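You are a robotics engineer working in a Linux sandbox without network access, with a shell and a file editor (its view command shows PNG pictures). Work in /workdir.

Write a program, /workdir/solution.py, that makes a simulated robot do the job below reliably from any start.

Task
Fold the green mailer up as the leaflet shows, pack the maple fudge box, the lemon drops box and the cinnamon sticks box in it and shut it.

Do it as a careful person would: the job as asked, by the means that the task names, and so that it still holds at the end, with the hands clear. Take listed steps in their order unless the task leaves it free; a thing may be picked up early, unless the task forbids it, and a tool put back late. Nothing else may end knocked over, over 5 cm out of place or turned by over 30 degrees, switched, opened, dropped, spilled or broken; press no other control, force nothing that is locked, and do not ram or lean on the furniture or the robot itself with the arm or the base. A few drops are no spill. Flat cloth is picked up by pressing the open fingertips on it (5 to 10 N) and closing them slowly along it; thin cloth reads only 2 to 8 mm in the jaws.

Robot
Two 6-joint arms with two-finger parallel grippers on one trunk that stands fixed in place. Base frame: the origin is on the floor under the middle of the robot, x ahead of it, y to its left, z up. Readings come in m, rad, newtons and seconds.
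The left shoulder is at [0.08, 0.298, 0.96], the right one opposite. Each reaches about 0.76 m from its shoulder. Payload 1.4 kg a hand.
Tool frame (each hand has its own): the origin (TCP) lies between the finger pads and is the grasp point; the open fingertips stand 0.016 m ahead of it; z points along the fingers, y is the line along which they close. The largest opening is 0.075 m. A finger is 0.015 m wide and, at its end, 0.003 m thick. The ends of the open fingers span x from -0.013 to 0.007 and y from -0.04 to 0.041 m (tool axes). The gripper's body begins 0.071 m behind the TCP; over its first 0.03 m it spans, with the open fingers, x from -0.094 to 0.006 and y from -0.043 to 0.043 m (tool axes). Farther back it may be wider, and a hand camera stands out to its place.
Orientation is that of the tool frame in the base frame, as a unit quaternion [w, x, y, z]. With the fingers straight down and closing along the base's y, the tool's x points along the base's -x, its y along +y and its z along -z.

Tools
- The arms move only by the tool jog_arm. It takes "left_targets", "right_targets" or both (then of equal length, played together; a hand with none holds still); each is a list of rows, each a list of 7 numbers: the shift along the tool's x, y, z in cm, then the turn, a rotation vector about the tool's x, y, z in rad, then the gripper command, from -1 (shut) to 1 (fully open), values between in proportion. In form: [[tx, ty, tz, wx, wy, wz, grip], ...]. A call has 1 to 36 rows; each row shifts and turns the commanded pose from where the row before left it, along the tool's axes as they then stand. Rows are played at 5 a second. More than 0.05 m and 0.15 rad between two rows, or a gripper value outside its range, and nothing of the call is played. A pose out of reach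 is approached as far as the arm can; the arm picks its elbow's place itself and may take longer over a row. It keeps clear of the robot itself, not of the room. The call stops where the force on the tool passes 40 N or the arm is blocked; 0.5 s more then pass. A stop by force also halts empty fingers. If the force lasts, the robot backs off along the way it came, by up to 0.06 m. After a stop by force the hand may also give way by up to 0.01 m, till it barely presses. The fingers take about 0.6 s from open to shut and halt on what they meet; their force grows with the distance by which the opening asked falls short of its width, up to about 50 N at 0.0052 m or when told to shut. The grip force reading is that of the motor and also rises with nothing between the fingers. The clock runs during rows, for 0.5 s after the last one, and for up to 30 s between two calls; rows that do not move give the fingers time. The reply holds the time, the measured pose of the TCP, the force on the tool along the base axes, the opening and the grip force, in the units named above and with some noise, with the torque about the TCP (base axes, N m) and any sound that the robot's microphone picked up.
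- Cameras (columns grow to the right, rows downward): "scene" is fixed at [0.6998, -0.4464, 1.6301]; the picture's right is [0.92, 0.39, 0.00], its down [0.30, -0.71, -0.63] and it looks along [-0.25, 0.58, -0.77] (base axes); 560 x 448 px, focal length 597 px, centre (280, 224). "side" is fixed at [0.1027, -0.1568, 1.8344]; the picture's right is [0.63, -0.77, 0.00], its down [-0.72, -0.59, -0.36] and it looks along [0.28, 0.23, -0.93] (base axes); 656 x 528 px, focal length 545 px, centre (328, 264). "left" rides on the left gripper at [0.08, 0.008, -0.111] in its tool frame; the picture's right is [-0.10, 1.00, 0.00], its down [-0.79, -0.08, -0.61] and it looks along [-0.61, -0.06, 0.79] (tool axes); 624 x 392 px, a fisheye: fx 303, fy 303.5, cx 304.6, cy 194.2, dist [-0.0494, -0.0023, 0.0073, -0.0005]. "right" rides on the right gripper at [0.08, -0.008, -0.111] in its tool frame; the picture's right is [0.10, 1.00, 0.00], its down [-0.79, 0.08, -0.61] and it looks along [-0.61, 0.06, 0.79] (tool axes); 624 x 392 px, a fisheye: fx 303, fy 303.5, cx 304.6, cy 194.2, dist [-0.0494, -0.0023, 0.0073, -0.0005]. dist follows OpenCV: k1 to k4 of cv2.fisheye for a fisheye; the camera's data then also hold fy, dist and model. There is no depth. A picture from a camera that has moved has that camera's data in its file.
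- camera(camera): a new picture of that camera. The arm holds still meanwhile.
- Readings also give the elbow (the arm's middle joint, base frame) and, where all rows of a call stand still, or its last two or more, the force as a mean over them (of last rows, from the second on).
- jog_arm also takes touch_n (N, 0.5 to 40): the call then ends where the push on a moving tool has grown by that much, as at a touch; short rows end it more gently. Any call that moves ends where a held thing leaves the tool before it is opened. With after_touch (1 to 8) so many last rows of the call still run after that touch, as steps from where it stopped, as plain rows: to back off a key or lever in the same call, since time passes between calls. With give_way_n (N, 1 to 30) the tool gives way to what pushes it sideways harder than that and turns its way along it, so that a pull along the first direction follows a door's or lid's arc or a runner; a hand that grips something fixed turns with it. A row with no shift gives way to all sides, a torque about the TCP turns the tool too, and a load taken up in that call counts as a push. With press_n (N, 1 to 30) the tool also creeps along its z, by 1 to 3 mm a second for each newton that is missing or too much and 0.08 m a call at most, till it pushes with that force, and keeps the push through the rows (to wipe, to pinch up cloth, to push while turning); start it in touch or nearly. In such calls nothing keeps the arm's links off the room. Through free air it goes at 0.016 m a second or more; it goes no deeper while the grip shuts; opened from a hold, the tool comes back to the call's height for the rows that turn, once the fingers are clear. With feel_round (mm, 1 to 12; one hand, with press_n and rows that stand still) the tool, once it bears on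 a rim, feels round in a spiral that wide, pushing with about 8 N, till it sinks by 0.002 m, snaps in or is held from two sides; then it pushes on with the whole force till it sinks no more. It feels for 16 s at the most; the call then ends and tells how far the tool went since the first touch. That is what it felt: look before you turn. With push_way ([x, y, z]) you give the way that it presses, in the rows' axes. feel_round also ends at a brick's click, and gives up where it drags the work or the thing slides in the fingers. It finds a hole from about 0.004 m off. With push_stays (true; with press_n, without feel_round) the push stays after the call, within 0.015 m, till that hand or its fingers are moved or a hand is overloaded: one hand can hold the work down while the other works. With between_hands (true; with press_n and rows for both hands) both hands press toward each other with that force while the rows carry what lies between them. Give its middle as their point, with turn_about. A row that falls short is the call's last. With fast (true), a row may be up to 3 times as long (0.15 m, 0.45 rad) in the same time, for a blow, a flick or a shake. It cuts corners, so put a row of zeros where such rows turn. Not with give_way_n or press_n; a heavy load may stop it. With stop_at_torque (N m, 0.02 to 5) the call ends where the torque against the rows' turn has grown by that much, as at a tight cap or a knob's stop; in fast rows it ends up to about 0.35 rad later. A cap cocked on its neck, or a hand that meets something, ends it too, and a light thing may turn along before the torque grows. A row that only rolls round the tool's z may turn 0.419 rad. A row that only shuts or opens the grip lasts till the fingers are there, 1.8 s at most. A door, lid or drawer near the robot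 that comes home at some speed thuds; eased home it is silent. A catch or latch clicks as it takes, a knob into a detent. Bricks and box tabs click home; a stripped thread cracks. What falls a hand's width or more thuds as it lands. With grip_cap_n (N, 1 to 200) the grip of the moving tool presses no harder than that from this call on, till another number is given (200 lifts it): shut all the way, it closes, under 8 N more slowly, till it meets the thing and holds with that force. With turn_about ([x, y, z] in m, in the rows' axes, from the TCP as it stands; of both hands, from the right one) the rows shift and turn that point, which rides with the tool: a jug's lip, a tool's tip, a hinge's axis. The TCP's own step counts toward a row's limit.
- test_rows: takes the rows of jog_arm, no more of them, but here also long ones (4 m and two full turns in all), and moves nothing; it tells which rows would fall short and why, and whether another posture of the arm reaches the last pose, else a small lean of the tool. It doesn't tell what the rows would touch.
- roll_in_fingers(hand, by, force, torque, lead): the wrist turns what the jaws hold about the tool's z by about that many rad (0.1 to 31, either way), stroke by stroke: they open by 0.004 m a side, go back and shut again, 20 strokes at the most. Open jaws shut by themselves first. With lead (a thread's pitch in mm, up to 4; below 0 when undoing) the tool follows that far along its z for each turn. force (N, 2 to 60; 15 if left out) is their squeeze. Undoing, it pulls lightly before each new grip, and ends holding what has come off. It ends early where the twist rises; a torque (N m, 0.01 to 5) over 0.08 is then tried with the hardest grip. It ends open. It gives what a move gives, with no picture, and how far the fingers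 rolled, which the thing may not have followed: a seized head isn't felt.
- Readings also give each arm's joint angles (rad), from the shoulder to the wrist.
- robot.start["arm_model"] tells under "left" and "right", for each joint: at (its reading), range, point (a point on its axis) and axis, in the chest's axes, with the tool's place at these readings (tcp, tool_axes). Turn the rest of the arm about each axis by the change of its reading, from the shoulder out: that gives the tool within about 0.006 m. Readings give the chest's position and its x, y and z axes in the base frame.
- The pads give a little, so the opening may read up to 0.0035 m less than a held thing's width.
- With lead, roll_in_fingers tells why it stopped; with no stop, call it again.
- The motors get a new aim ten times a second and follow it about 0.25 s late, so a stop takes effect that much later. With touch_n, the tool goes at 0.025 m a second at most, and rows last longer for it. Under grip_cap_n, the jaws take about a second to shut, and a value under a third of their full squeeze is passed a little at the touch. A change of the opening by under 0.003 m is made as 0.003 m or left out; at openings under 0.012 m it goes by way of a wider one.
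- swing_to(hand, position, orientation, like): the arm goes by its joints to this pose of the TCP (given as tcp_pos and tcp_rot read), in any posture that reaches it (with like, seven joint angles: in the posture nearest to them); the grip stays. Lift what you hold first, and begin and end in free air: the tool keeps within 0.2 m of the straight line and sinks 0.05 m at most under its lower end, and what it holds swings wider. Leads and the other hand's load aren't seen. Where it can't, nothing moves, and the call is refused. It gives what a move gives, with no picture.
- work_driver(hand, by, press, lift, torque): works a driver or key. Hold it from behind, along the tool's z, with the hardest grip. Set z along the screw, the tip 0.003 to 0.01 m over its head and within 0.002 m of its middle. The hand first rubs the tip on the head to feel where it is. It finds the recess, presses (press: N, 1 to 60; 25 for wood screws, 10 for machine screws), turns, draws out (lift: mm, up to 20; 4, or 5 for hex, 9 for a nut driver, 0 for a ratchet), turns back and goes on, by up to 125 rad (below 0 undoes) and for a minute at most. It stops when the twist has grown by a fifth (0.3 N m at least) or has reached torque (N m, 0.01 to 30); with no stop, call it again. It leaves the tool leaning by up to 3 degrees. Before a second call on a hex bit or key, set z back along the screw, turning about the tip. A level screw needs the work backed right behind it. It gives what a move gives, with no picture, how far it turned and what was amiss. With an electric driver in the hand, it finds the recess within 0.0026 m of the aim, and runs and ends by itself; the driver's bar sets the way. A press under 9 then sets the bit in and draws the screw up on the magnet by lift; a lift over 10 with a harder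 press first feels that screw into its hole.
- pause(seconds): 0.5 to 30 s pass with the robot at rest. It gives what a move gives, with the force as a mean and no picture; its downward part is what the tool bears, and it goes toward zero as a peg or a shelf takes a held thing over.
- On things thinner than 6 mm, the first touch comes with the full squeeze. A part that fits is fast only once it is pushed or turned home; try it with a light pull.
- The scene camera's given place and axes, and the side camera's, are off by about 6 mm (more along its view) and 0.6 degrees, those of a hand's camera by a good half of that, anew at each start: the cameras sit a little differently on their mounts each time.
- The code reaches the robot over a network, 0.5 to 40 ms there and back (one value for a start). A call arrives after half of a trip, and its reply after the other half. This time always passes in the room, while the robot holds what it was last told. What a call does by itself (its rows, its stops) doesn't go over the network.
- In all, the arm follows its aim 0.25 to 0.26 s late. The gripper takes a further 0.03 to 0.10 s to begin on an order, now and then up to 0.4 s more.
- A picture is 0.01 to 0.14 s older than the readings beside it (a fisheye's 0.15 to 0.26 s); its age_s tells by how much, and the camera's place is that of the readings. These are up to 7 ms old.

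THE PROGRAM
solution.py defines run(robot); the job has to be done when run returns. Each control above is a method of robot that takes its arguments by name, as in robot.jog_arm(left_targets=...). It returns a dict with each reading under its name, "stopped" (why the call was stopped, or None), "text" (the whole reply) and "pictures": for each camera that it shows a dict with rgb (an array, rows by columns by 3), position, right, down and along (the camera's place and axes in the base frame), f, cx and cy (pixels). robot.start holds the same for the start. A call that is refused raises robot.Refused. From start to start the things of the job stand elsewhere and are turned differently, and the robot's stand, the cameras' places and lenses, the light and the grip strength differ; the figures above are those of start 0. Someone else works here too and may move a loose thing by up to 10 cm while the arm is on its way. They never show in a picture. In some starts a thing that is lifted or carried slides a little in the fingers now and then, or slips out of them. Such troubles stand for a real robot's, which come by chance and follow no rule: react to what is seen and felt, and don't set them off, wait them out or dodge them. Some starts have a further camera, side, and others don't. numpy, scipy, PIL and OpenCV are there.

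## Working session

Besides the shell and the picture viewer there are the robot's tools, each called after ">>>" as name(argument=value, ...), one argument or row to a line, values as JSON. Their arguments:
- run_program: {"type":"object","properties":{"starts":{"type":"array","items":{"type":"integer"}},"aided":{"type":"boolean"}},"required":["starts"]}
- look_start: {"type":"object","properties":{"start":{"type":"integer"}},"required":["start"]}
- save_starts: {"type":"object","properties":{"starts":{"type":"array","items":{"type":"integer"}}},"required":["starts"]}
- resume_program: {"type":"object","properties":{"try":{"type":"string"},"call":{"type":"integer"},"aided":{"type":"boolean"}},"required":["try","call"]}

Start 0 reads:
clock: 0.0
left_tcp_pos: [0.29, 0.268, 0.9939]
left_tcp_rot: [0.0, 0.003, 1.0, -0.003]
left_contact_force: [-0.6, -0.3, 0.0]
left_torque: [0.04, -0.04, 0.03]
left_grip_width: 0.075
left_grip_force: 0.0
left_joint angles: [0.113, 0.014, 0.0, 1.756, 1.37, 1.564, 0.106]
left_elbow: [0.0838, 0.2971, 1.2239]
right_tcp_pos: [0.2984, -0.4011, 0.9567]
right_tcp_rot: [-0.011, 0.005, 1.0, -0.004]
right_contact_force: [1.0, 0.2, 0.4]
right_torque: [-0.04, 0.01, 0.02]
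right_grip_width: 0.075
right_grip_force: 0.1
right_joint angles: [-0.337, 0.129, 0.0, 1.785, 1.248, 1.585, -0.326]
right_elbow: [0.111, -0.318, 1.2219]
chest position: [-0.0001, 0.0001, 0.96]
chest axes: [[1.0, 0.0, 0.0], [0.0, 1.0, 0.0], [0.0, 0.0, 1.0]]
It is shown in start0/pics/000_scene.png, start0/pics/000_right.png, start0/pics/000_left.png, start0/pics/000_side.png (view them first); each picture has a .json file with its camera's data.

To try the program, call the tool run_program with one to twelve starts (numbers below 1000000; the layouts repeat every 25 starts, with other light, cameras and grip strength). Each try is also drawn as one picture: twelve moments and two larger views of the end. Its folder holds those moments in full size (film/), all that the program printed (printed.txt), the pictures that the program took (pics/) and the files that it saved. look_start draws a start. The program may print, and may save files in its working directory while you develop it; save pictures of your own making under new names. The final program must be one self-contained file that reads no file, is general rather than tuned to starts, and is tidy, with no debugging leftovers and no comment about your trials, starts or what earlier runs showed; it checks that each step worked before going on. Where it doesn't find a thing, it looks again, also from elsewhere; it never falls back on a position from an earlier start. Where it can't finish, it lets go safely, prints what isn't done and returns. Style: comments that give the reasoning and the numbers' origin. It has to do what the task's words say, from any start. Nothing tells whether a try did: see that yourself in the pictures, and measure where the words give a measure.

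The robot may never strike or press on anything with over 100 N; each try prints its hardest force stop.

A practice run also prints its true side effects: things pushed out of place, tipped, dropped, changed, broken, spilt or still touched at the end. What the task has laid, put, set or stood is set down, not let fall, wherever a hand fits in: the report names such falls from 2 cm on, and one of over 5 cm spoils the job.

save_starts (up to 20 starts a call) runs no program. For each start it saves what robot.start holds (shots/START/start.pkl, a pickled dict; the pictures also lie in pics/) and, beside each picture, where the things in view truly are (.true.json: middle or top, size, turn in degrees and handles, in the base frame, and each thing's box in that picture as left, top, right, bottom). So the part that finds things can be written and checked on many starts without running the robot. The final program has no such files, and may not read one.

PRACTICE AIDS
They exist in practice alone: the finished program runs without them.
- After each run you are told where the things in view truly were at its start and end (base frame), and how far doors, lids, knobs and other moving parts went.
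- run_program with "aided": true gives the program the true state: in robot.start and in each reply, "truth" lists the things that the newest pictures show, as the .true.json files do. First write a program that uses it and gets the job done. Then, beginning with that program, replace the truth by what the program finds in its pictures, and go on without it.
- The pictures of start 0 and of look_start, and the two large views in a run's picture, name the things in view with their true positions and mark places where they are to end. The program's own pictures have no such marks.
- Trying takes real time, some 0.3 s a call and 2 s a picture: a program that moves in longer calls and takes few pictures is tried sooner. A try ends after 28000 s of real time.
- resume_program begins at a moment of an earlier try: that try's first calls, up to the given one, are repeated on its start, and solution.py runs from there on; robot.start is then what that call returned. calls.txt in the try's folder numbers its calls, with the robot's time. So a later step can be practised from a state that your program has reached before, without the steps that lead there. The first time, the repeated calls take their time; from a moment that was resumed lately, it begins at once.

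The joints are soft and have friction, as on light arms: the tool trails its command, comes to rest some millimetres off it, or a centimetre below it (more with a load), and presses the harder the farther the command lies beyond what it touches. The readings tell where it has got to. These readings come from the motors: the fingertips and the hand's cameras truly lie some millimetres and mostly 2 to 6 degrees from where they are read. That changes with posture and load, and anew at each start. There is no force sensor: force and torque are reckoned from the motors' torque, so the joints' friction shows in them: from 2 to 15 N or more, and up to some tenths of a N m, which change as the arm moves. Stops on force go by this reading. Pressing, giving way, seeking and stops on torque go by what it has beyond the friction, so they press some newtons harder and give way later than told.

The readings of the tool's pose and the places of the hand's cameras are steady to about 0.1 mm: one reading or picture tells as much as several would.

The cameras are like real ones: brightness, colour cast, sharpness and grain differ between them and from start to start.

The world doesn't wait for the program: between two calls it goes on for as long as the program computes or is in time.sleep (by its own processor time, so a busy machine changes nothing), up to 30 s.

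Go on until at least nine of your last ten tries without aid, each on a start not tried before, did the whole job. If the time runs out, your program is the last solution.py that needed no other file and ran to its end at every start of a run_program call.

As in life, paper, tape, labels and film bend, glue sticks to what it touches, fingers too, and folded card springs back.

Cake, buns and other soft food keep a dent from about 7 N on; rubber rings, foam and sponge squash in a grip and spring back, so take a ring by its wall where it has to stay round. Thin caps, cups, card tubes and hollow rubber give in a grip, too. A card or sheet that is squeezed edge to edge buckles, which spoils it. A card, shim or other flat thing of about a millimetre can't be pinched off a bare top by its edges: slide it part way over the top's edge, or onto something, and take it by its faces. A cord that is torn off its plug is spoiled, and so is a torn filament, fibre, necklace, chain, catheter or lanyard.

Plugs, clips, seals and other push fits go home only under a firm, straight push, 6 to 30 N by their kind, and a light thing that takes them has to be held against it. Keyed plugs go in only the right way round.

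```bash
cd /workdir; ls -laR . | head -50; cat start0/pics/*.json; nproc; python3 -V
```

```text
.:
total 16
drwxr-xr-x  4 agent agent 4096 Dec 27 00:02 .
drwxr-xr-x 22 root  root  4096 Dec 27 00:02 ..
drwxr-xr-x  2 agent agent 4096 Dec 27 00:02 pics
drwxr-xr-x  3 agent agent 4096 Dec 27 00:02 start0

./pics:
total 8
drwxr-xr-x 2 agent agent 4096 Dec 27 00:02 .
drwxr-xr-x 4 agent agent 4096 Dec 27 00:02 ..

./start0:
total 12
drwxr-xr-x 3 agent agent 4096 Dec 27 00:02 .
drwxr-xr-x 4 agent agent 4096 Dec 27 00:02 ..
drwxr-xr-x 2 agent agent 4096 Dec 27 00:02 pics

./start0/pics:
total 1832
drwxr-xr-x 2 agent agent   4096 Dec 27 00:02 .
drwxr-xr-x 3 agent agent   4096 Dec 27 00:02 ..
-rw-r--r-- 1 agent agent    276 Jan  1  1970 000_left.json
-rw-r--r-- 1 agent agent 441428 Jan  1  1970 000_left.png
-rw-r--r-- 1 agent agent    278 Jan  1  1970 000_right.json
-rw-r--r-- 1 agent agent 432833 Jan  1  1970 000_right.png
-rw-r--r-- 1 agent agent    198 Jan  1  1970 000_scene.json
-rw-r--r-- 1 agent agent 412883 Jan  1  1970 000_scene.png
-rw-r--r-- 1 agent agent    197 Jan  1  1970 000_side.json
-rw-r--r-- 1 agent agent 557525 Jan  1  1970 000_side.png
{"position": [0.209, 0.277, 1.1052], "right": [0.1019, 0.9948, -0.0068], "down": [0.7869, -0.0765, 0.6123], "along": [0.6086, -0.0677, -0.7906], "f": 303.0, "cx": 304.6, "cy": 194.2, "fy": 303.5, "dist": [-0.0494, -0.0023, 0.0073, -0.0005], "model": "fisheye", "age_s": 0.179}{"position": [0.2201, -0.4074, 1.0686], "right": [-0.0884, 0.9961, -0.0041], "down": [0.8015, 0.0736, 0.5935], "along": [0.5915, 0.0491, -0.8048], "f": 303.0, "cx": 304.6, "cy": 194.2, "fy": 303.5, "dist": [-0.0494, -0.0023, 0.0073, -0.0005], "model": "fisheye", "age_s": 0.229}{"position": [0.6998, -0.4464, 1.6301], "right": [0.9198, 0.3924, 0.0], "down": [0.3038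, -0.7122, -0.6328], "along": [-0.2483, 0.5821, -0.7743], "f": 596.9, "cx": 280.0, "cy": 224.0, "age_s": 0.072}{"position": [0.1027, -0.1568, 1.8344], "right": [0.6343, -0.773, 0.0], "down": [-0.7224, -0.5928, -0.356], "along": [0.2752, 0.2258, -0.9345], "f": 545.4, "cx": 328.0, "cy": 264.0, "age_s": 0.081}2
Python 3.13.15
```

View /workdir/start0/pics/000_scene.png

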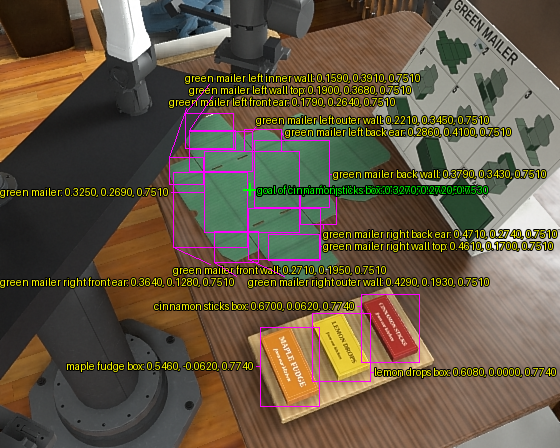

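View /workdir/start0/pics/000_side.png

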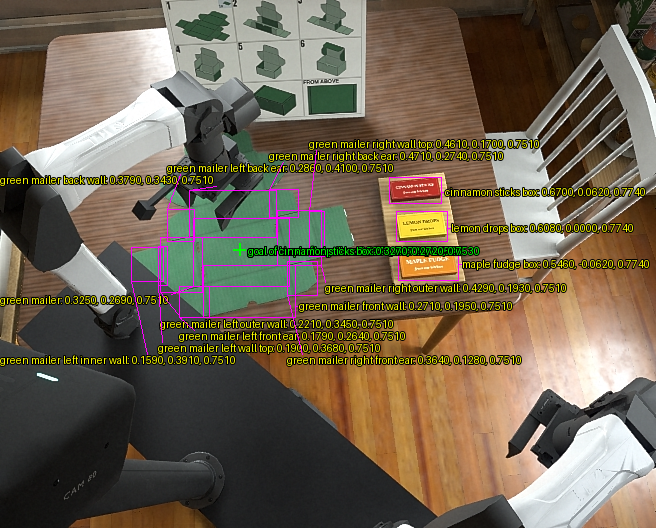

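View /workdir/start0/pics/000_left.png

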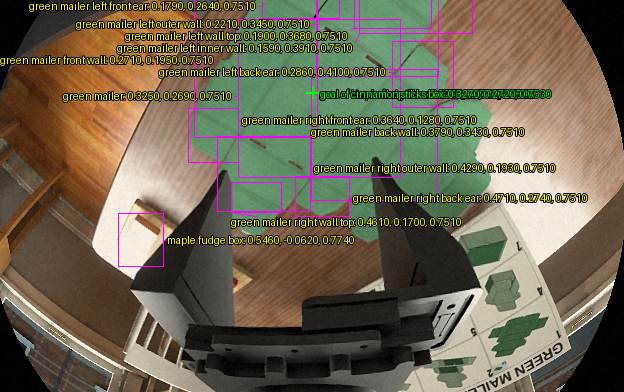

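View /workdir/start0/pics/000_right.png

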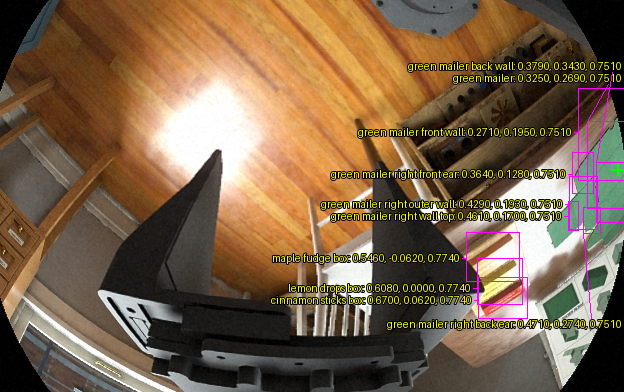

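>>> save_starts(
  starts=[0,1,2,3,4,5,6,7,8,9,10,11,12,13,14,15,16,17,18,19],
)

```text
shots/0: start.pkl, pics/000_scene.true.json, pics/000_right.true.json, pics/000_left.true.json, pics/000_side.true.json
shots/1: start.pkl, pics/000_scene.true.json, pics/000_right.true.json, pics/000_left.true.json, pics/000_side.true.json
shots/2: start.pkl, pics/000_scene.true.json, pics/000_right.true.json, pics/000_left.true.json, pics/000_side.true.json
shots/3: start.pkl, pics/000_scene.true.json, pics/000_right.true.json, pics/000_left.true.json, pics/000_side.true.json
shots/4: start.pkl, pics/000_scene.true.json, pics/000_right.true.json, pics/000_left.true.json, pics/000_side.true.json
shots/5: start.pkl, pics/000_scene.true.json, pics/000_right.true.json, pics/000_left.true.json, pics/000_side.true.json
shots/6: start.pkl, pics/000_scene.true.json, pics/000_right.true.json, pics/000_left.true.json, pics/000_side.true.json
shots/7: start.pkl, pics/000_scene.true.json, pics/000_right.true.json, pics/000_left.true.json, pics/000_side.true.json
shots/8: start.pkl, pics/000_scene.true.json, pics/000_right.true.json, pics/000_left.true.json, pics/000_side.true.json
shots/9: start.pkl, pics/000_scene.true.json, pics/000_right.true.json, pics/000_left.true.json, pics/000_side.true.json
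shots/10: start.pkl, pics/000_scene.true.json, pics/000_right.true.json, pics/000_left.true.json, pics/000_side.true.json
shots/11: start.pkl, pics/000_scene.true.json, pics/000_right.true.json, pics/000_left.true.json, pics/000_side.true.json
shots/12: start.pkl, pics/000_scene.true.json, pics/000_right.true.json, pics/000_left.true.json, pics/000_side.true.json
shots/13: start.pkl, pics/000_scene.true.json, pics/000_right.true.json, pics/000_left.true.json, pics/000_side.true.json
shots/14: start.pkl, pics/000_scene.true.json, pics/000_right.true.json, pics/000_left.true.json, pics/000_side.true.json
shots/15: start.pkl, pics/000_scene.true.json, pics/000_right.true.json, pics/000_left.true.json, pics/000_side.true.json
shots/16: start.pkl, pics/000_scene.true.json, pics/000_right.true.json, pics/000_left.true.json, pics/000_side.true.json
shots/17: start.pkl, pics/000_scene.true.json, pics/000_right.true.json, pics/000_left.true.json, pics/000_side.true.json
shots/18: start.pkl, pics/000_scene.true.json, pics/000_right.true.json, pics/000_left.true.json, pics/000_side.true.json
shots/19: start.pkl, pics/000_scene.true.json, pics/000_right.true.json, pics/000_left.true.json, pics/000_side.true.json
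```

```bash
cd /workdir; ls shots shots/0 shots/0/pics; cat shots/0/pics/*scene.true.json; pip list 2>/dev/null; free -g
```

```text
shots:
0
1
10
11
12
13
14
15
16
17
18
19
2
3
4
5
6
7
8
9

shots/0:
pics
start.pkl

shots/0/pics:
000_left.json
000_left.png
000_left.true.json
000_right.json
000_right.png
000_right.true.json
000_scene.json
000_scene.png
000_scene.true.json
000_side.json
000_side.png
000_side.true.json
{"time_s": 0.0, "things": [{"name": "green mailer", "centre": [0.325, 0.269, 0.751], "size": [0.186, 0.113, 0.003], "yaw": -36.0, "tilt": 0, "foot_top_z": [0.75, 0.753], "box": [204, 151, 299, 232]}, {"name": "maple fudge box", "centre": [0.546, -0.062, 0.774], "size": [0.115, 0.052, 0.016], "yaw": -45.0, "tilt": 0, "foot_top_z": [0.766, 0.782], "box": [260, 327, 319, 406]}, {"name": "green mailer inside", "top": [0.327, 0.272, 0.753], "size": [0.142, 0.086], "yaw": -36.0}, {"name": "lemon drops box", "centre": [0.608, 0.0, 0.774], "size": [0.1, 0.054, 0.016], "yaw": -45.0, "tilt": 0, "foot_top_z": [0.766, 0.782], "box": [312, 313, 370, 381]}, {"name": "cinnamon sticks box", "centre": [0.67, 0.062, 0.774], "size": [0.108, 0.045, 0.016], "yaw": -45.0, "tilt": 0, "foot_top_z": [0.766, 0.782], "box": [361, 294, 419, 362]}, {"name": "green mailer front wall", "centre": [0.271, 0.195, 0.751], "moves": "turns", "axis": [-0.81, 0.59, 0.0], "pivot": [0.292, 0.223, 0.751], "now": 0.0, "shut_open": [90.0, 0.0], "box": [173, 172, 247, 247]}, {"name": "green mailer left outer wall", "centre": [0.221, 0.345, 0.751], "moves": "turns", "axis": [0.59, 0.81, 0.0], "pivot": [0.25, 0.324, 0.751], "now": -0.0, "shut_open": [90.0, 0.0], "box": [189, 131, 252, 171]}, {"name": "green mailer left front ear", "centre": [0.179, 0.264, 0.751], "handles": [[0.165, 0.278, 0.751]], "moves":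 "turns", "axis": [0.59, 0.81, 0.0], "pivot": [0.198, 0.247, 0.751], "now": -0.0, "shut_open": [90.0, 0.0], "box": [169, 157, 203, 184]}, {"name": "green mailer back wall", "centre": [0.379, 0.343, 0.751], "moves": "turns", "axis": [0.81, -0.59, 0.0], "pivot": [0.358, 0.315, 0.751], "now": -0.0, "shut_open": [90.0, 0.0], "box": [254, 140, 329, 207]}, {"name": "green mailer left wall top", "centre": [0.19, 0.368, 0.751], "moves": "turns", "axis": [0.59, 0.81, 0.0], "pivot": [0.192, 0.366, 0.751], "now": 0.0, "shut_open": [90.0, 0.0], "box": [189, 130, 235, 149]}, {"name": "green mailer left back ear", "centre": [0.286, 0.41, 0.751], "handles": [[0.268, 0.418, 0.751]], "moves": "turns", "axis": [0.59, 0.81, 0.0], "pivot": [0.307, 0.397, 0.751], "now": 0.0, "shut_open": [90.0, 0.0], "box": [244, 129, 281, 151]}, {"name": "green mailer right outer wall", "centre": [0.429, 0.193, 0.751], "moves": "turns", "axis": [-0.59, -0.81, 0.0], "pivot": [0.4, 0.214, 0.751], "now": -0.0, "shut_open": [90.0, 0.0], "box": [248, 208, 320, 259]}, {"name": "green mailer right front ear", "centre": [0.364, 0.128, 0.751], "handles": [[0.382, 0.12, 0.751]], "moves": "turns", "axis": [-0.59, -0.81, 0.0], "pivot": [0.343, 0.141, 0.751], "now": -0.0, "shut_open": [90.0, 0.0], "box": [214, 231, 258, 262]}, {"name": "green mailer left inner wall", "centre": [0.159, 0.391, 0.751], "handles": [[0.137, 0.407, 0.751]], "moves": "turns", "axis": [0.59, 0.81, 0.0], "pivot": [0.187, 0.37, 0.751], "now": 0.0, "shut_open": [90.0, 0.0], "box": [185, 113, 233, 148]}, {"name": "green mailer right back ear", "centre": [0.471, 0.274, 0.751], "handles": [[0.485, 0.26, 0.751]], "moves": "turns", "axis": [-0.59, -0.81, 0.0], "pivot": [0.452, 0.291, 0.751], "now": 0.0, "shut_open": [90.0, 0.0], "box": [300, 194, 336,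 224]}, {"name": "green mailer right wall top", "centre": [0.461, 0.17, 0.751], "moves": "turns", "axis": [-0.59, -0.81, 0.0], "pivot": [0.458, 0.172, 0.751], "now": 0.0, "shut_open": [90.0, 0.0], "box": [268, 234, 319, 260]}]}               total        used        free      shared  buff/cache   available
Mem:               3           0           3           0           0           3
Swap:              0           0           0
```

```bash
cd /workdir; python3 -c "
import pickle,json
s=pickle.load(open('shots/0/start.pkl','rb'))
for k,v in s.items():
    if k=='pictures':
        for c,p in v.items(): print(c,{a:(b if a!='rgb' else b.shape) for a,b in p.items()})
    else: print(k,repr(v))
for c in ['side','left']:
  print(c)
  for t in json.load(open(f'shots/0/pics/000_{c}.true.json'))['things']: print(t)
"; python3 -c "import numpy,scipy,cv2,PIL;print(numpy.__version__,scipy.__version__,cv2.__version__,PIL.__version__)"; python3 -c "import matplotlib"; python3 -c "import mujoco"
```

```text
stopped None
text 'clock: 0.0\nleft_tcp_pos: [0.29, 0.268, 0.9939]\nleft_tcp_rot: [0.0, 0.003, 1.0, -0.003]\nleft_contact_force: [-0.6, -0.3, 0.0]\nleft_torque: [0.04, -0.04, 0.03]\nleft_grip_width: 0.075\nleft_grip_force: 0.0\nleft_joint angles: [0.113, 0.014, 0.0, 1.756, 1.37, 1.564, 0.106]\nleft_elbow: [0.0838, 0.2971, 1.2239]\nright_tcp_pos: [0.2984, -0.4011, 0.9567]\nright_tcp_rot: [-0.011, 0.005, 1.0, -0.004]\nright_contact_force: [1.0, 0.2, 0.4]\nright_torque: [-0.04, 0.01, 0.02]\nright_grip_width: 0.075\nright_grip_force: 0.1\nright_joint angles: [-0.337, 0.129, 0.0, 1.785, 1.248, 1.585, -0.326]\nright_elbow: [0.111, -0.318, 1.2219]\nchest position: [-0.0001, 0.0001, 0.96]\nchest axes: [[1.0, 0.0, 0.0], [0.0, 1.0, 0.0], [0.0, 0.0, 1.0]]'
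clock 0.0
left_tcp_pos [0.29, 0.268, 0.9939]
left_tcp_rot [0.0, 0.003, 1.0, -0.003]
left_contact_force [-0.6, -0.3, 0.0]
left_torque [0.04, -0.04, 0.03]
left_grip_width 0.075
left_grip_force 0.0
left_joint angles [0.113, 0.014, 0.0, 1.756, 1.37, 1.564, 0.106]
left_elbow [0.0838, 0.2971, 1.2239]
right_tcp_pos [0.2984, -0.4011, 0.9567]
right_tcp_rot [-0.011, 0.005, 1.0, -0.004]
right_contact_force [1.0, 0.2, 0.4]
right_torque [-0.04, 0.01, 0.02]
right_grip_width 0.075
right_grip_force 0.1
right_joint angles [-0.337, 0.129, 0.0, 1.785, 1.248, 1.585, -0.326]
right_elbow [0.111, -0.318, 1.2219]
chest position [-0.0001, 0.0001, 0.96]
chest axes [[1.0, 0.0, 0.0], [0.0, 1.0, 0.0], [0.0, 0.0, 1.0]]
scene {'position': array([ 0.6998, -0.4464,  1.6301]), 'right': array([0.9198, 0.3924, 0.    ]), 'down': array([ 0.3038, -0.7122, -0.6328]), 'along': array([-0.2483,  0.5821, -0.7743]), 'f': 596.9, 'cx': 280.0, 'cy': 224.0, 'age_s': 0.072, 'rgb': (448, 560, 3)}
right {'position': array([ 0.2201, -0.4074,  1.0686]), 'right': array([-0.0884,  0.9961, -0.0041]), 'down': array([0.8015, 0.0736, 0.5935]), 'along': array([ 0.5915,  0.0491, -0.8048]), 'f': 303.0, 'cx': 304.6, 'cy': 194.2, 'fy': 303.5, 'dist': array([-0.0494, -0.0023,  0.0073, -0.0005]), 'model': 'fisheye', 'age_s': 0.229, 'rgb': (392, 624, 3)}
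left {'position': array([0.209 , 0.277 , 1.1052]), 'right': array([ 0.1019,  0.9948, -0.0068]), 'down': array([ 0.7869, -0.0765,  0.6123]), 'along': array([ 0.6086, -0.0677, -0.7906]), 'f': 303.0, 'cx': 304.6, 'cy': 194.2, 'fy': 303.5, 'dist': array([-0.0494, -0.0023,  0.0073, -0.0005]), 'model': 'fisheye', 'age_s': 0.179, 'rgb': (392, 624, 3)}
side {'position': array([ 0.1027, -0.1568,  1.8344]), 'right': array([ 0.6343, -0.773 ,  0.    ]), 'down': array([-0.7224, -0.5928, -0.356 ]), 'along': array([ 0.2752,  0.2258, -0.9345]), 'f': 545.4, 'cx': 328.0, 'cy': 264.0, 'age_s': 0.081, 'rgb': (528, 656, 3)}
arm_model {'left': {'at': [0.11292, 0.01449, 0.0, 1.75615, 1.37078, 1.56399, 0.10699], 'range': [[-2.58309, 3.01942], [-1.53589, 2.05949], [0.0, 0.0], [0.03491, 3.05433], [-1.53589, 1.53589], [0.03491, 3.10669], [-2.05949, 2.05949]], 'point': [[0.06, 0.3, -0.0409], [0.0799, 0.2977, 0.0], [0.0799, 0.2977, 0.0], [0.0837, 0.2973, 0.264], [0.3341, 0.2689, 0.2741], [0.3734, 0.2644, 0.2001], [0.3341, 0.2687, 0.1648]], 'axis': [[0.0, 0.0, -1.0], [0.1128, 0.9936, 0.0], [0.0, 0.0, 0.0], [0.1128, 0.9936, 0.0], [0.1128, 0.9936, 0.0], [0.9936, -0.1128, 0.0001], [0.0007, 0.0067, 1.0]], 'slides': [False, False, False, False, False, False, False], 'tcp': [0.29, 0.268, 0.0338], 'tool_axes': [[-1.0, 0.0061, 0.0006], [0.0061, 1.0, -0.0067], [-0.0007, -0.0067, -1.0]]}, 'right': {'at': [-0.33702, 0.12846, 0.0, 1.78547, 1.24721, 1.58424, -0.3262], 'range': [[-2.58309, 3.01942], [-1.53589, 2.05949], [0.0, 0.0], [0.03491, 3.05433], [-1.53589, 1.53589], [0.03491, 3.10669], [-2.05949, 2.05949]], 'point': [[0.06, -0.3, -0.0409], [0.0789, -0.3066, 0.0], [0.0789, -0.3066, 0.0], [0.1108, -0.3178, 0.2618], [0.3476, -0.4007, 0.2359], [0.3835, -0.4134, 0.1612], [0.3454, -0.4005, 0.1266]], 'axis': [[0.0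, 0.0, 1.0], [0.3307, 0.9437, 0.0], [0.0, 0.0, 0.0], [0.3307, 0.9437, 0.0], [0.3307, 0.9437, 0.0], [-0.9436, 0.3306, 0.0195], [-0.0228, -0.0063, -0.9997]], 'slides': [False, False, False, False, False, False, False], 'tcp': [0.2984, -0.4009, -0.0033], 'tool_axes': [[-0.9997, 0.0107, 0.0228], [0.0106, 0.9999, -0.0066], [-0.0228, -0.0063, -0.9997]]}}
side
{'name': 'green mailer', 'centre': [0.325, 0.269, 0.751], 'size': [0.186, 0.113, 0.003], 'yaw': -36.0, 'tilt': 0, 'foot_top_z': [0.75, 0.753], 'box': [193, 218, 289, 286]}
{'name': 'maple fudge box', 'centre': [0.546, -0.062, 0.774], 'size': [0.115, 0.052, 0.016], 'yaw': -45.0, 'tilt': 0, 'foot_top_z': [0.766, 0.782], 'box': [398, 249, 458, 280]}
{'name': 'green mailer inside', 'top': [0.327, 0.272, 0.753], 'size': [0.142, 0.086], 'yaw': -36.0}
{'name': 'lemon drops box', 'centre': [0.608, 0.0, 0.774], 'size': [0.1, 0.054, 0.016], 'yaw': -45.0, 'tilt': 0, 'foot_top_z': [0.766, 0.782], 'box': [396, 211, 447, 241]}
{'name': 'cinnamon sticks box', 'centre': [0.67, 0.062, 0.774], 'size': [0.108, 0.045, 0.016], 'yaw': -45.0, 'tilt': 0, 'foot_top_z': [0.766, 0.782], 'box': [389, 177, 441, 203]}
{'name': 'green mailer front wall', 'centre': [0.271, 0.195, 0.751], 'moves': 'turns', 'axis': [-0.81, 0.59, 0.0], 'pivot': [0.292, 0.223, 0.751], 'now': 0.0, 'shut_open': [90.0, 0.0], 'box': [203, 265, 295, 317]}
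{'name': 'green mailer left outer wall', 'centre': [0.221, 0.345, 0.751], 'moves': 'turns', 'axis': [0.59, 0.81, 0.0], 'pivot': [0.25, 0.324, 0.751], 'now': -0.0, 'shut_open': [90.0, 0.0], 'box': [160, 237, 202, 292]}
{'name': 'green mailer left front ear', 'centre': [0.179, 0.264, 0.751], 'handles': [[0.165, 0.278, 0.751]], 'moves': 'turns', 'axis': [0.59, 0.81, 0.0], 'pivot': [0.198, 0.247, 0.751], 'now': -0.0, 'shut_open': [90.0, 0.0], 'box': [179, 286, 209, 317]}
{'name': 'green mailer back wall', 'centre': [0.379, 0.343, 0.751], 'moves': 'turns', 'axis': [0.81, -0.59, 0.0], 'pivot': [0.358, 0.315, 0.751], 'now': -0.0, 'shut_open': [90.0, 0.0], 'box': [189, 190, 276, 237]}
{'name': 'green mailer left wall top', 'centre': [0.19, 0.368, 0.751], 'moves': 'turns', 'axis': [0.59, 0.81, 0.0], 'pivot': [0.192, 0.366, 0.751], 'now': 0.0, 'shut_open': [90.0, 0.0], 'box': [158, 246, 167, 285]}
{'name': 'green mailer left back ear', 'centre': [0.286, 0.41, 0.751], 'handles': [[0.268, 0.418, 0.751]], 'moves': 'turns', 'axis': [0.59, 0.81, 0.0], 'pivot': [0.307, 0.397, 0.751], 'now': 0.0, 'shut_open': [90.0, 0.0], 'box': [167, 209, 194, 241]}
{'name': 'green mailer right outer wall', 'centre': [0.429, 0.193, 0.751], 'moves': 'turns', 'axis': [-0.59, -0.81, 0.0], 'pivot': [0.4, 0.214, 0.751], 'now': -0.0, 'shut_open': [90.0, 0.0], 'box': [277, 210, 321, 265]}
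{'name': 'green mailer right front ear', 'centre': [0.364, 0.128, 0.751], 'handles': [[0.382, 0.12, 0.751]], 'moves': 'turns', 'axis': [-0.59, -0.81, 0.0], 'pivot': [0.343, 0.141, 0.751], 'now': -0.0, 'shut_open': [90.0, 0.0], 'box': [287, 261, 317, 295]}
{'name': 'green mailer left inner wall', 'centre': [0.159, 0.391, 0.751], 'handles': [[0.137, 0.407, 0.751]], 'moves': 'turns', 'axis': [0.59, 0.81, 0.0], 'pivot': [0.187, 0.37, 0.751], 'now': 0.0, 'shut_open': [90.0, 0.0], 'box': [131, 247, 163, 281]}
{'name': 'green mailer right back ear', 'centre': [0.471, 0.274, 0.751], 'handles': [[0.485, 0.26, 0.751]], 'moves': 'turns', 'axis': [-0.59, -0.81, 0.0], 'pivot': [0.452, 0.291, 0.751], 'now': 0.0, 'shut_open': [90.0, 0.0], 'box': [269, 189, 298, 217]}
{'name': 'green mailer right wall top', 'centre': [0.461, 0.17, 0.751], 'moves': 'turns', 'axis': [-0.59, -0.81, 0.0], 'pivot': [0.458, 0.172, 0.751], 'now': 0.0, 'shut_open': [90.0, 0.0], 'box': [309, 211, 324, 256]}
left
{'name': 'green mailer', 'centre': [0.325, 0.269, 0.751], 'size': [0.186, 0.113, 0.003], 'yaw': -36.0, 'tilt': 0, 'foot_top_z': [0.75, 0.753], 'box': [238, 19, 400, 177]}
{'name': 'maple fudge box', 'centre': [0.546, -0.062, 0.774], 'size': [0.115, 0.052, 0.016], 'yaw': -45.0, 'tilt': 0, 'foot_top_z': [0.766, 0.782], 'box': [118, 213, 163, 266]}
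{'name': 'green mailer inside', 'top': [0.327, 0.272, 0.753], 'size': [0.142, 0.086], 'yaw': -36.0}
{'name': 'lemon drops box', 'centre': [0.608, 0.0, 0.774], 'size': [0.1, 0.054, 0.016], 'yaw': -45.0, 'tilt': 0, 'foot_top_z': [0.766, 0.782]}
{'name': 'cinnamon sticks box', 'centre': [0.67, 0.062, 0.774], 'size': [0.108, 0.045, 0.016], 'yaw': -45.0, 'tilt': 0, 'foot_top_z': [0.766, 0.782]}
{'name': 'green mailer front wall', 'centre': [0.271, 0.195, 0.751], 'moves': 'turns', 'axis': [-0.81, 0.59, 0.0], 'pivot': [0.292, 0.223, 0.751], 'now': 0.0, 'shut_open': [90.0, 0.0], 'box': [194, -12, 317, 137]}
{'name': 'green mailer left outer wall', 'centre': [0.221, 0.345, 0.751], 'moves': 'turns', 'axis': [0.59, 0.81, 0.0], 'pivot': [0.25, 0.324, 0.751], 'now': -0.0, 'shut_open': [90.0, 0.0], 'box': [316, -31, 438, 76]}
{'name': 'green mailer left front ear', 'centre': [0.179, 0.264, 0.751], 'handles': [[0.165, 0.278, 0.751]], 'moves': 'turns', 'axis': [0.59, 0.81, 0.0], 'pivot': [0.198, 0.247, 0.751], 'now': -0.0, 'shut_open': [90.0, 0.0], 'box': [262, -29, 339, 18]}
{'name': 'green mailer back wall', 'centre': [0.379, 0.343, 0.751], 'moves': 'turns', 'axis': [0.81, -0.59, 0.0], 'pivot': [0.358, 0.315, 0.751], 'now': -0.0, 'shut_open': [90.0, 0.0], 'box': [311, 69, 437, 200]}
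{'name': 'green mailer left wall top', 'centre': [0.19, 0.368, 0.751], 'moves': 'turns', 'axis': [0.59, 0.81, 0.0], 'pivot': [0.192, 0.366, 0.751], 'now': 0.0, 'shut_open': [90.0, 0.0], 'box': [354, -30, 431, 28]}
{'name': 'green mailer left back ear', 'centre': [0.286, 0.41, 0.751], 'handles': [[0.268, 0.418, 0.751]], 'moves': 'turns', 'axis': [0.59, 0.81, 0.0], 'pivot': [0.307, 0.397, 0.751], 'now': 0.0, 'shut_open': [90.0, 0.0], 'box': [392, 41, 453, 107]}
{'name': 'green mailer right outer wall', 'centre': [0.429, 0.193, 0.751], 'moves': 'turns', 'axis': [-0.59, -0.81, 0.0], 'pivot': [0.4, 0.214, 0.751], 'now': -0.0, 'shut_open': [90.0, 0.0], 'box': [217, 136, 310, 211]}
{'name': 'green mailer right front ear', 'centre': [0.364, 0.128, 0.751], 'handles': [[0.382, 0.12, 0.751]], 'moves': 'turns', 'axis': [-0.59, -0.81, 0.0], 'pivot': [0.343, 0.141, 0.751], 'now': -0.0, 'shut_open': [90.0, 0.0], 'box': [188, 108, 238, 162]}
{'name': 'green mailer left inner wall', 'centre': [0.159, 0.391, 0.751], 'handles': [[0.137, 0.407, 0.751]], 'moves': 'turns', 'axis': [0.59, 0.81, 0.0], 'pivot': [0.187, 0.37, 0.751], 'now': 0.0, 'shut_open': [90.0, 0.0], 'box': [359, -35, 472, 33]}
{'name': 'green mailer right back ear', 'centre': [0.471, 0.274, 0.751], 'handles': [[0.485, 0.26, 0.751]], 'moves': 'turns', 'axis': [-0.59, -0.81, 0.0], 'pivot': [0.452, 0.291, 0.751], 'now': 0.0, 'shut_open': [90.0, 0.0], 'box': [295, 176, 349, 216]}
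{'name': 'green mailer right wall top', 'centre': [0.461, 0.17, 0.751], 'moves': 'turns', 'axis': [-0.59, -0.81, 0.0], 'pivot': [0.458, 0.172, 0.751], 'now': 0.0, 'shut_open': [90.0, 0.0], 'box': [231, 182, 281, 212]}
2.3.5 1.16.1 4.12.0 12.3.0Traceback (most recent call last):
  File "<string>", line 1, in <module>
    import matplotlib
ModuleNotFoundError: No module named 'matplotlib'
```

```bash
cd /workdir; mkdir -p v; python3 -c "
import cv2,numpy as np
for c in ['scene','side']:
  for g in range(2):
    ims=[]
    for i in range(g*10,g*10+10):
        im=cv2.imread(f'shots/{i}/pics/000_{c}.png')
        if im is None: im=np.zeros((400,500,3),np.uint8)
        print(i,c,im.shape)
        im=cv2.resize(im,(500,400),interpolation=cv2.INTER_AREA)
        cv2.putText(im,str(i),(5,25),0,0.9,(0,255,255),2)
        ims.append(im)
    ims+= [np.zeros((400,500,3),np.uint8)]*2
    cv2.imwrite(f'v/{c}{g}.png',np.vstack([np.hstack(ims[r*4:r*4+4]) for r in range(3)]))
"
```

```text
0 scene (448, 560, 3)
1 scene (448, 560, 3)
2 scene (448, 560, 3)
3 scene (448, 560, 3)
4 scene (448, 560, 3)
5 scene (448, 560, 3)
6 scene (448, 560, 3)
7 scene (448, 560, 3)
8 scene (448, 560, 3)
9 scene (448, 560, 3)
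10 scene (448, 560, 3)
11 scene (448, 560, 3)
12 scene (448, 560, 3)
13 scene (448, 560, 3)
14 scene (448, 560, 3)
15 scene (448, 560, 3)
16 scene (448, 560, 3)
17 scene (448, 560, 3)
18 scene (448, 560, 3)
19 scene (448, 560, 3)
0 side (528, 656, 3)
1 side (528, 656, 3)
2 side (528, 656, 3)
3 side (528, 656, 3)
4 side (528, 656, 3)
5 side (528, 656, 3)
6 side (528, 656, 3)
7 side (528, 656, 3)
8 side (528, 656, 3)
9 side (528, 656, 3)
10 side (528, 656, 3)
11 side (528, 656, 3)
12 side (528, 656, 3)
13 side (528, 656, 3)
14 side (528, 656, 3)
15 side (528, 656, 3)
16 side (528, 656, 3)
17 side (528, 656, 3)
18 side (528, 656, 3)
19 side (528, 656, 3)
```

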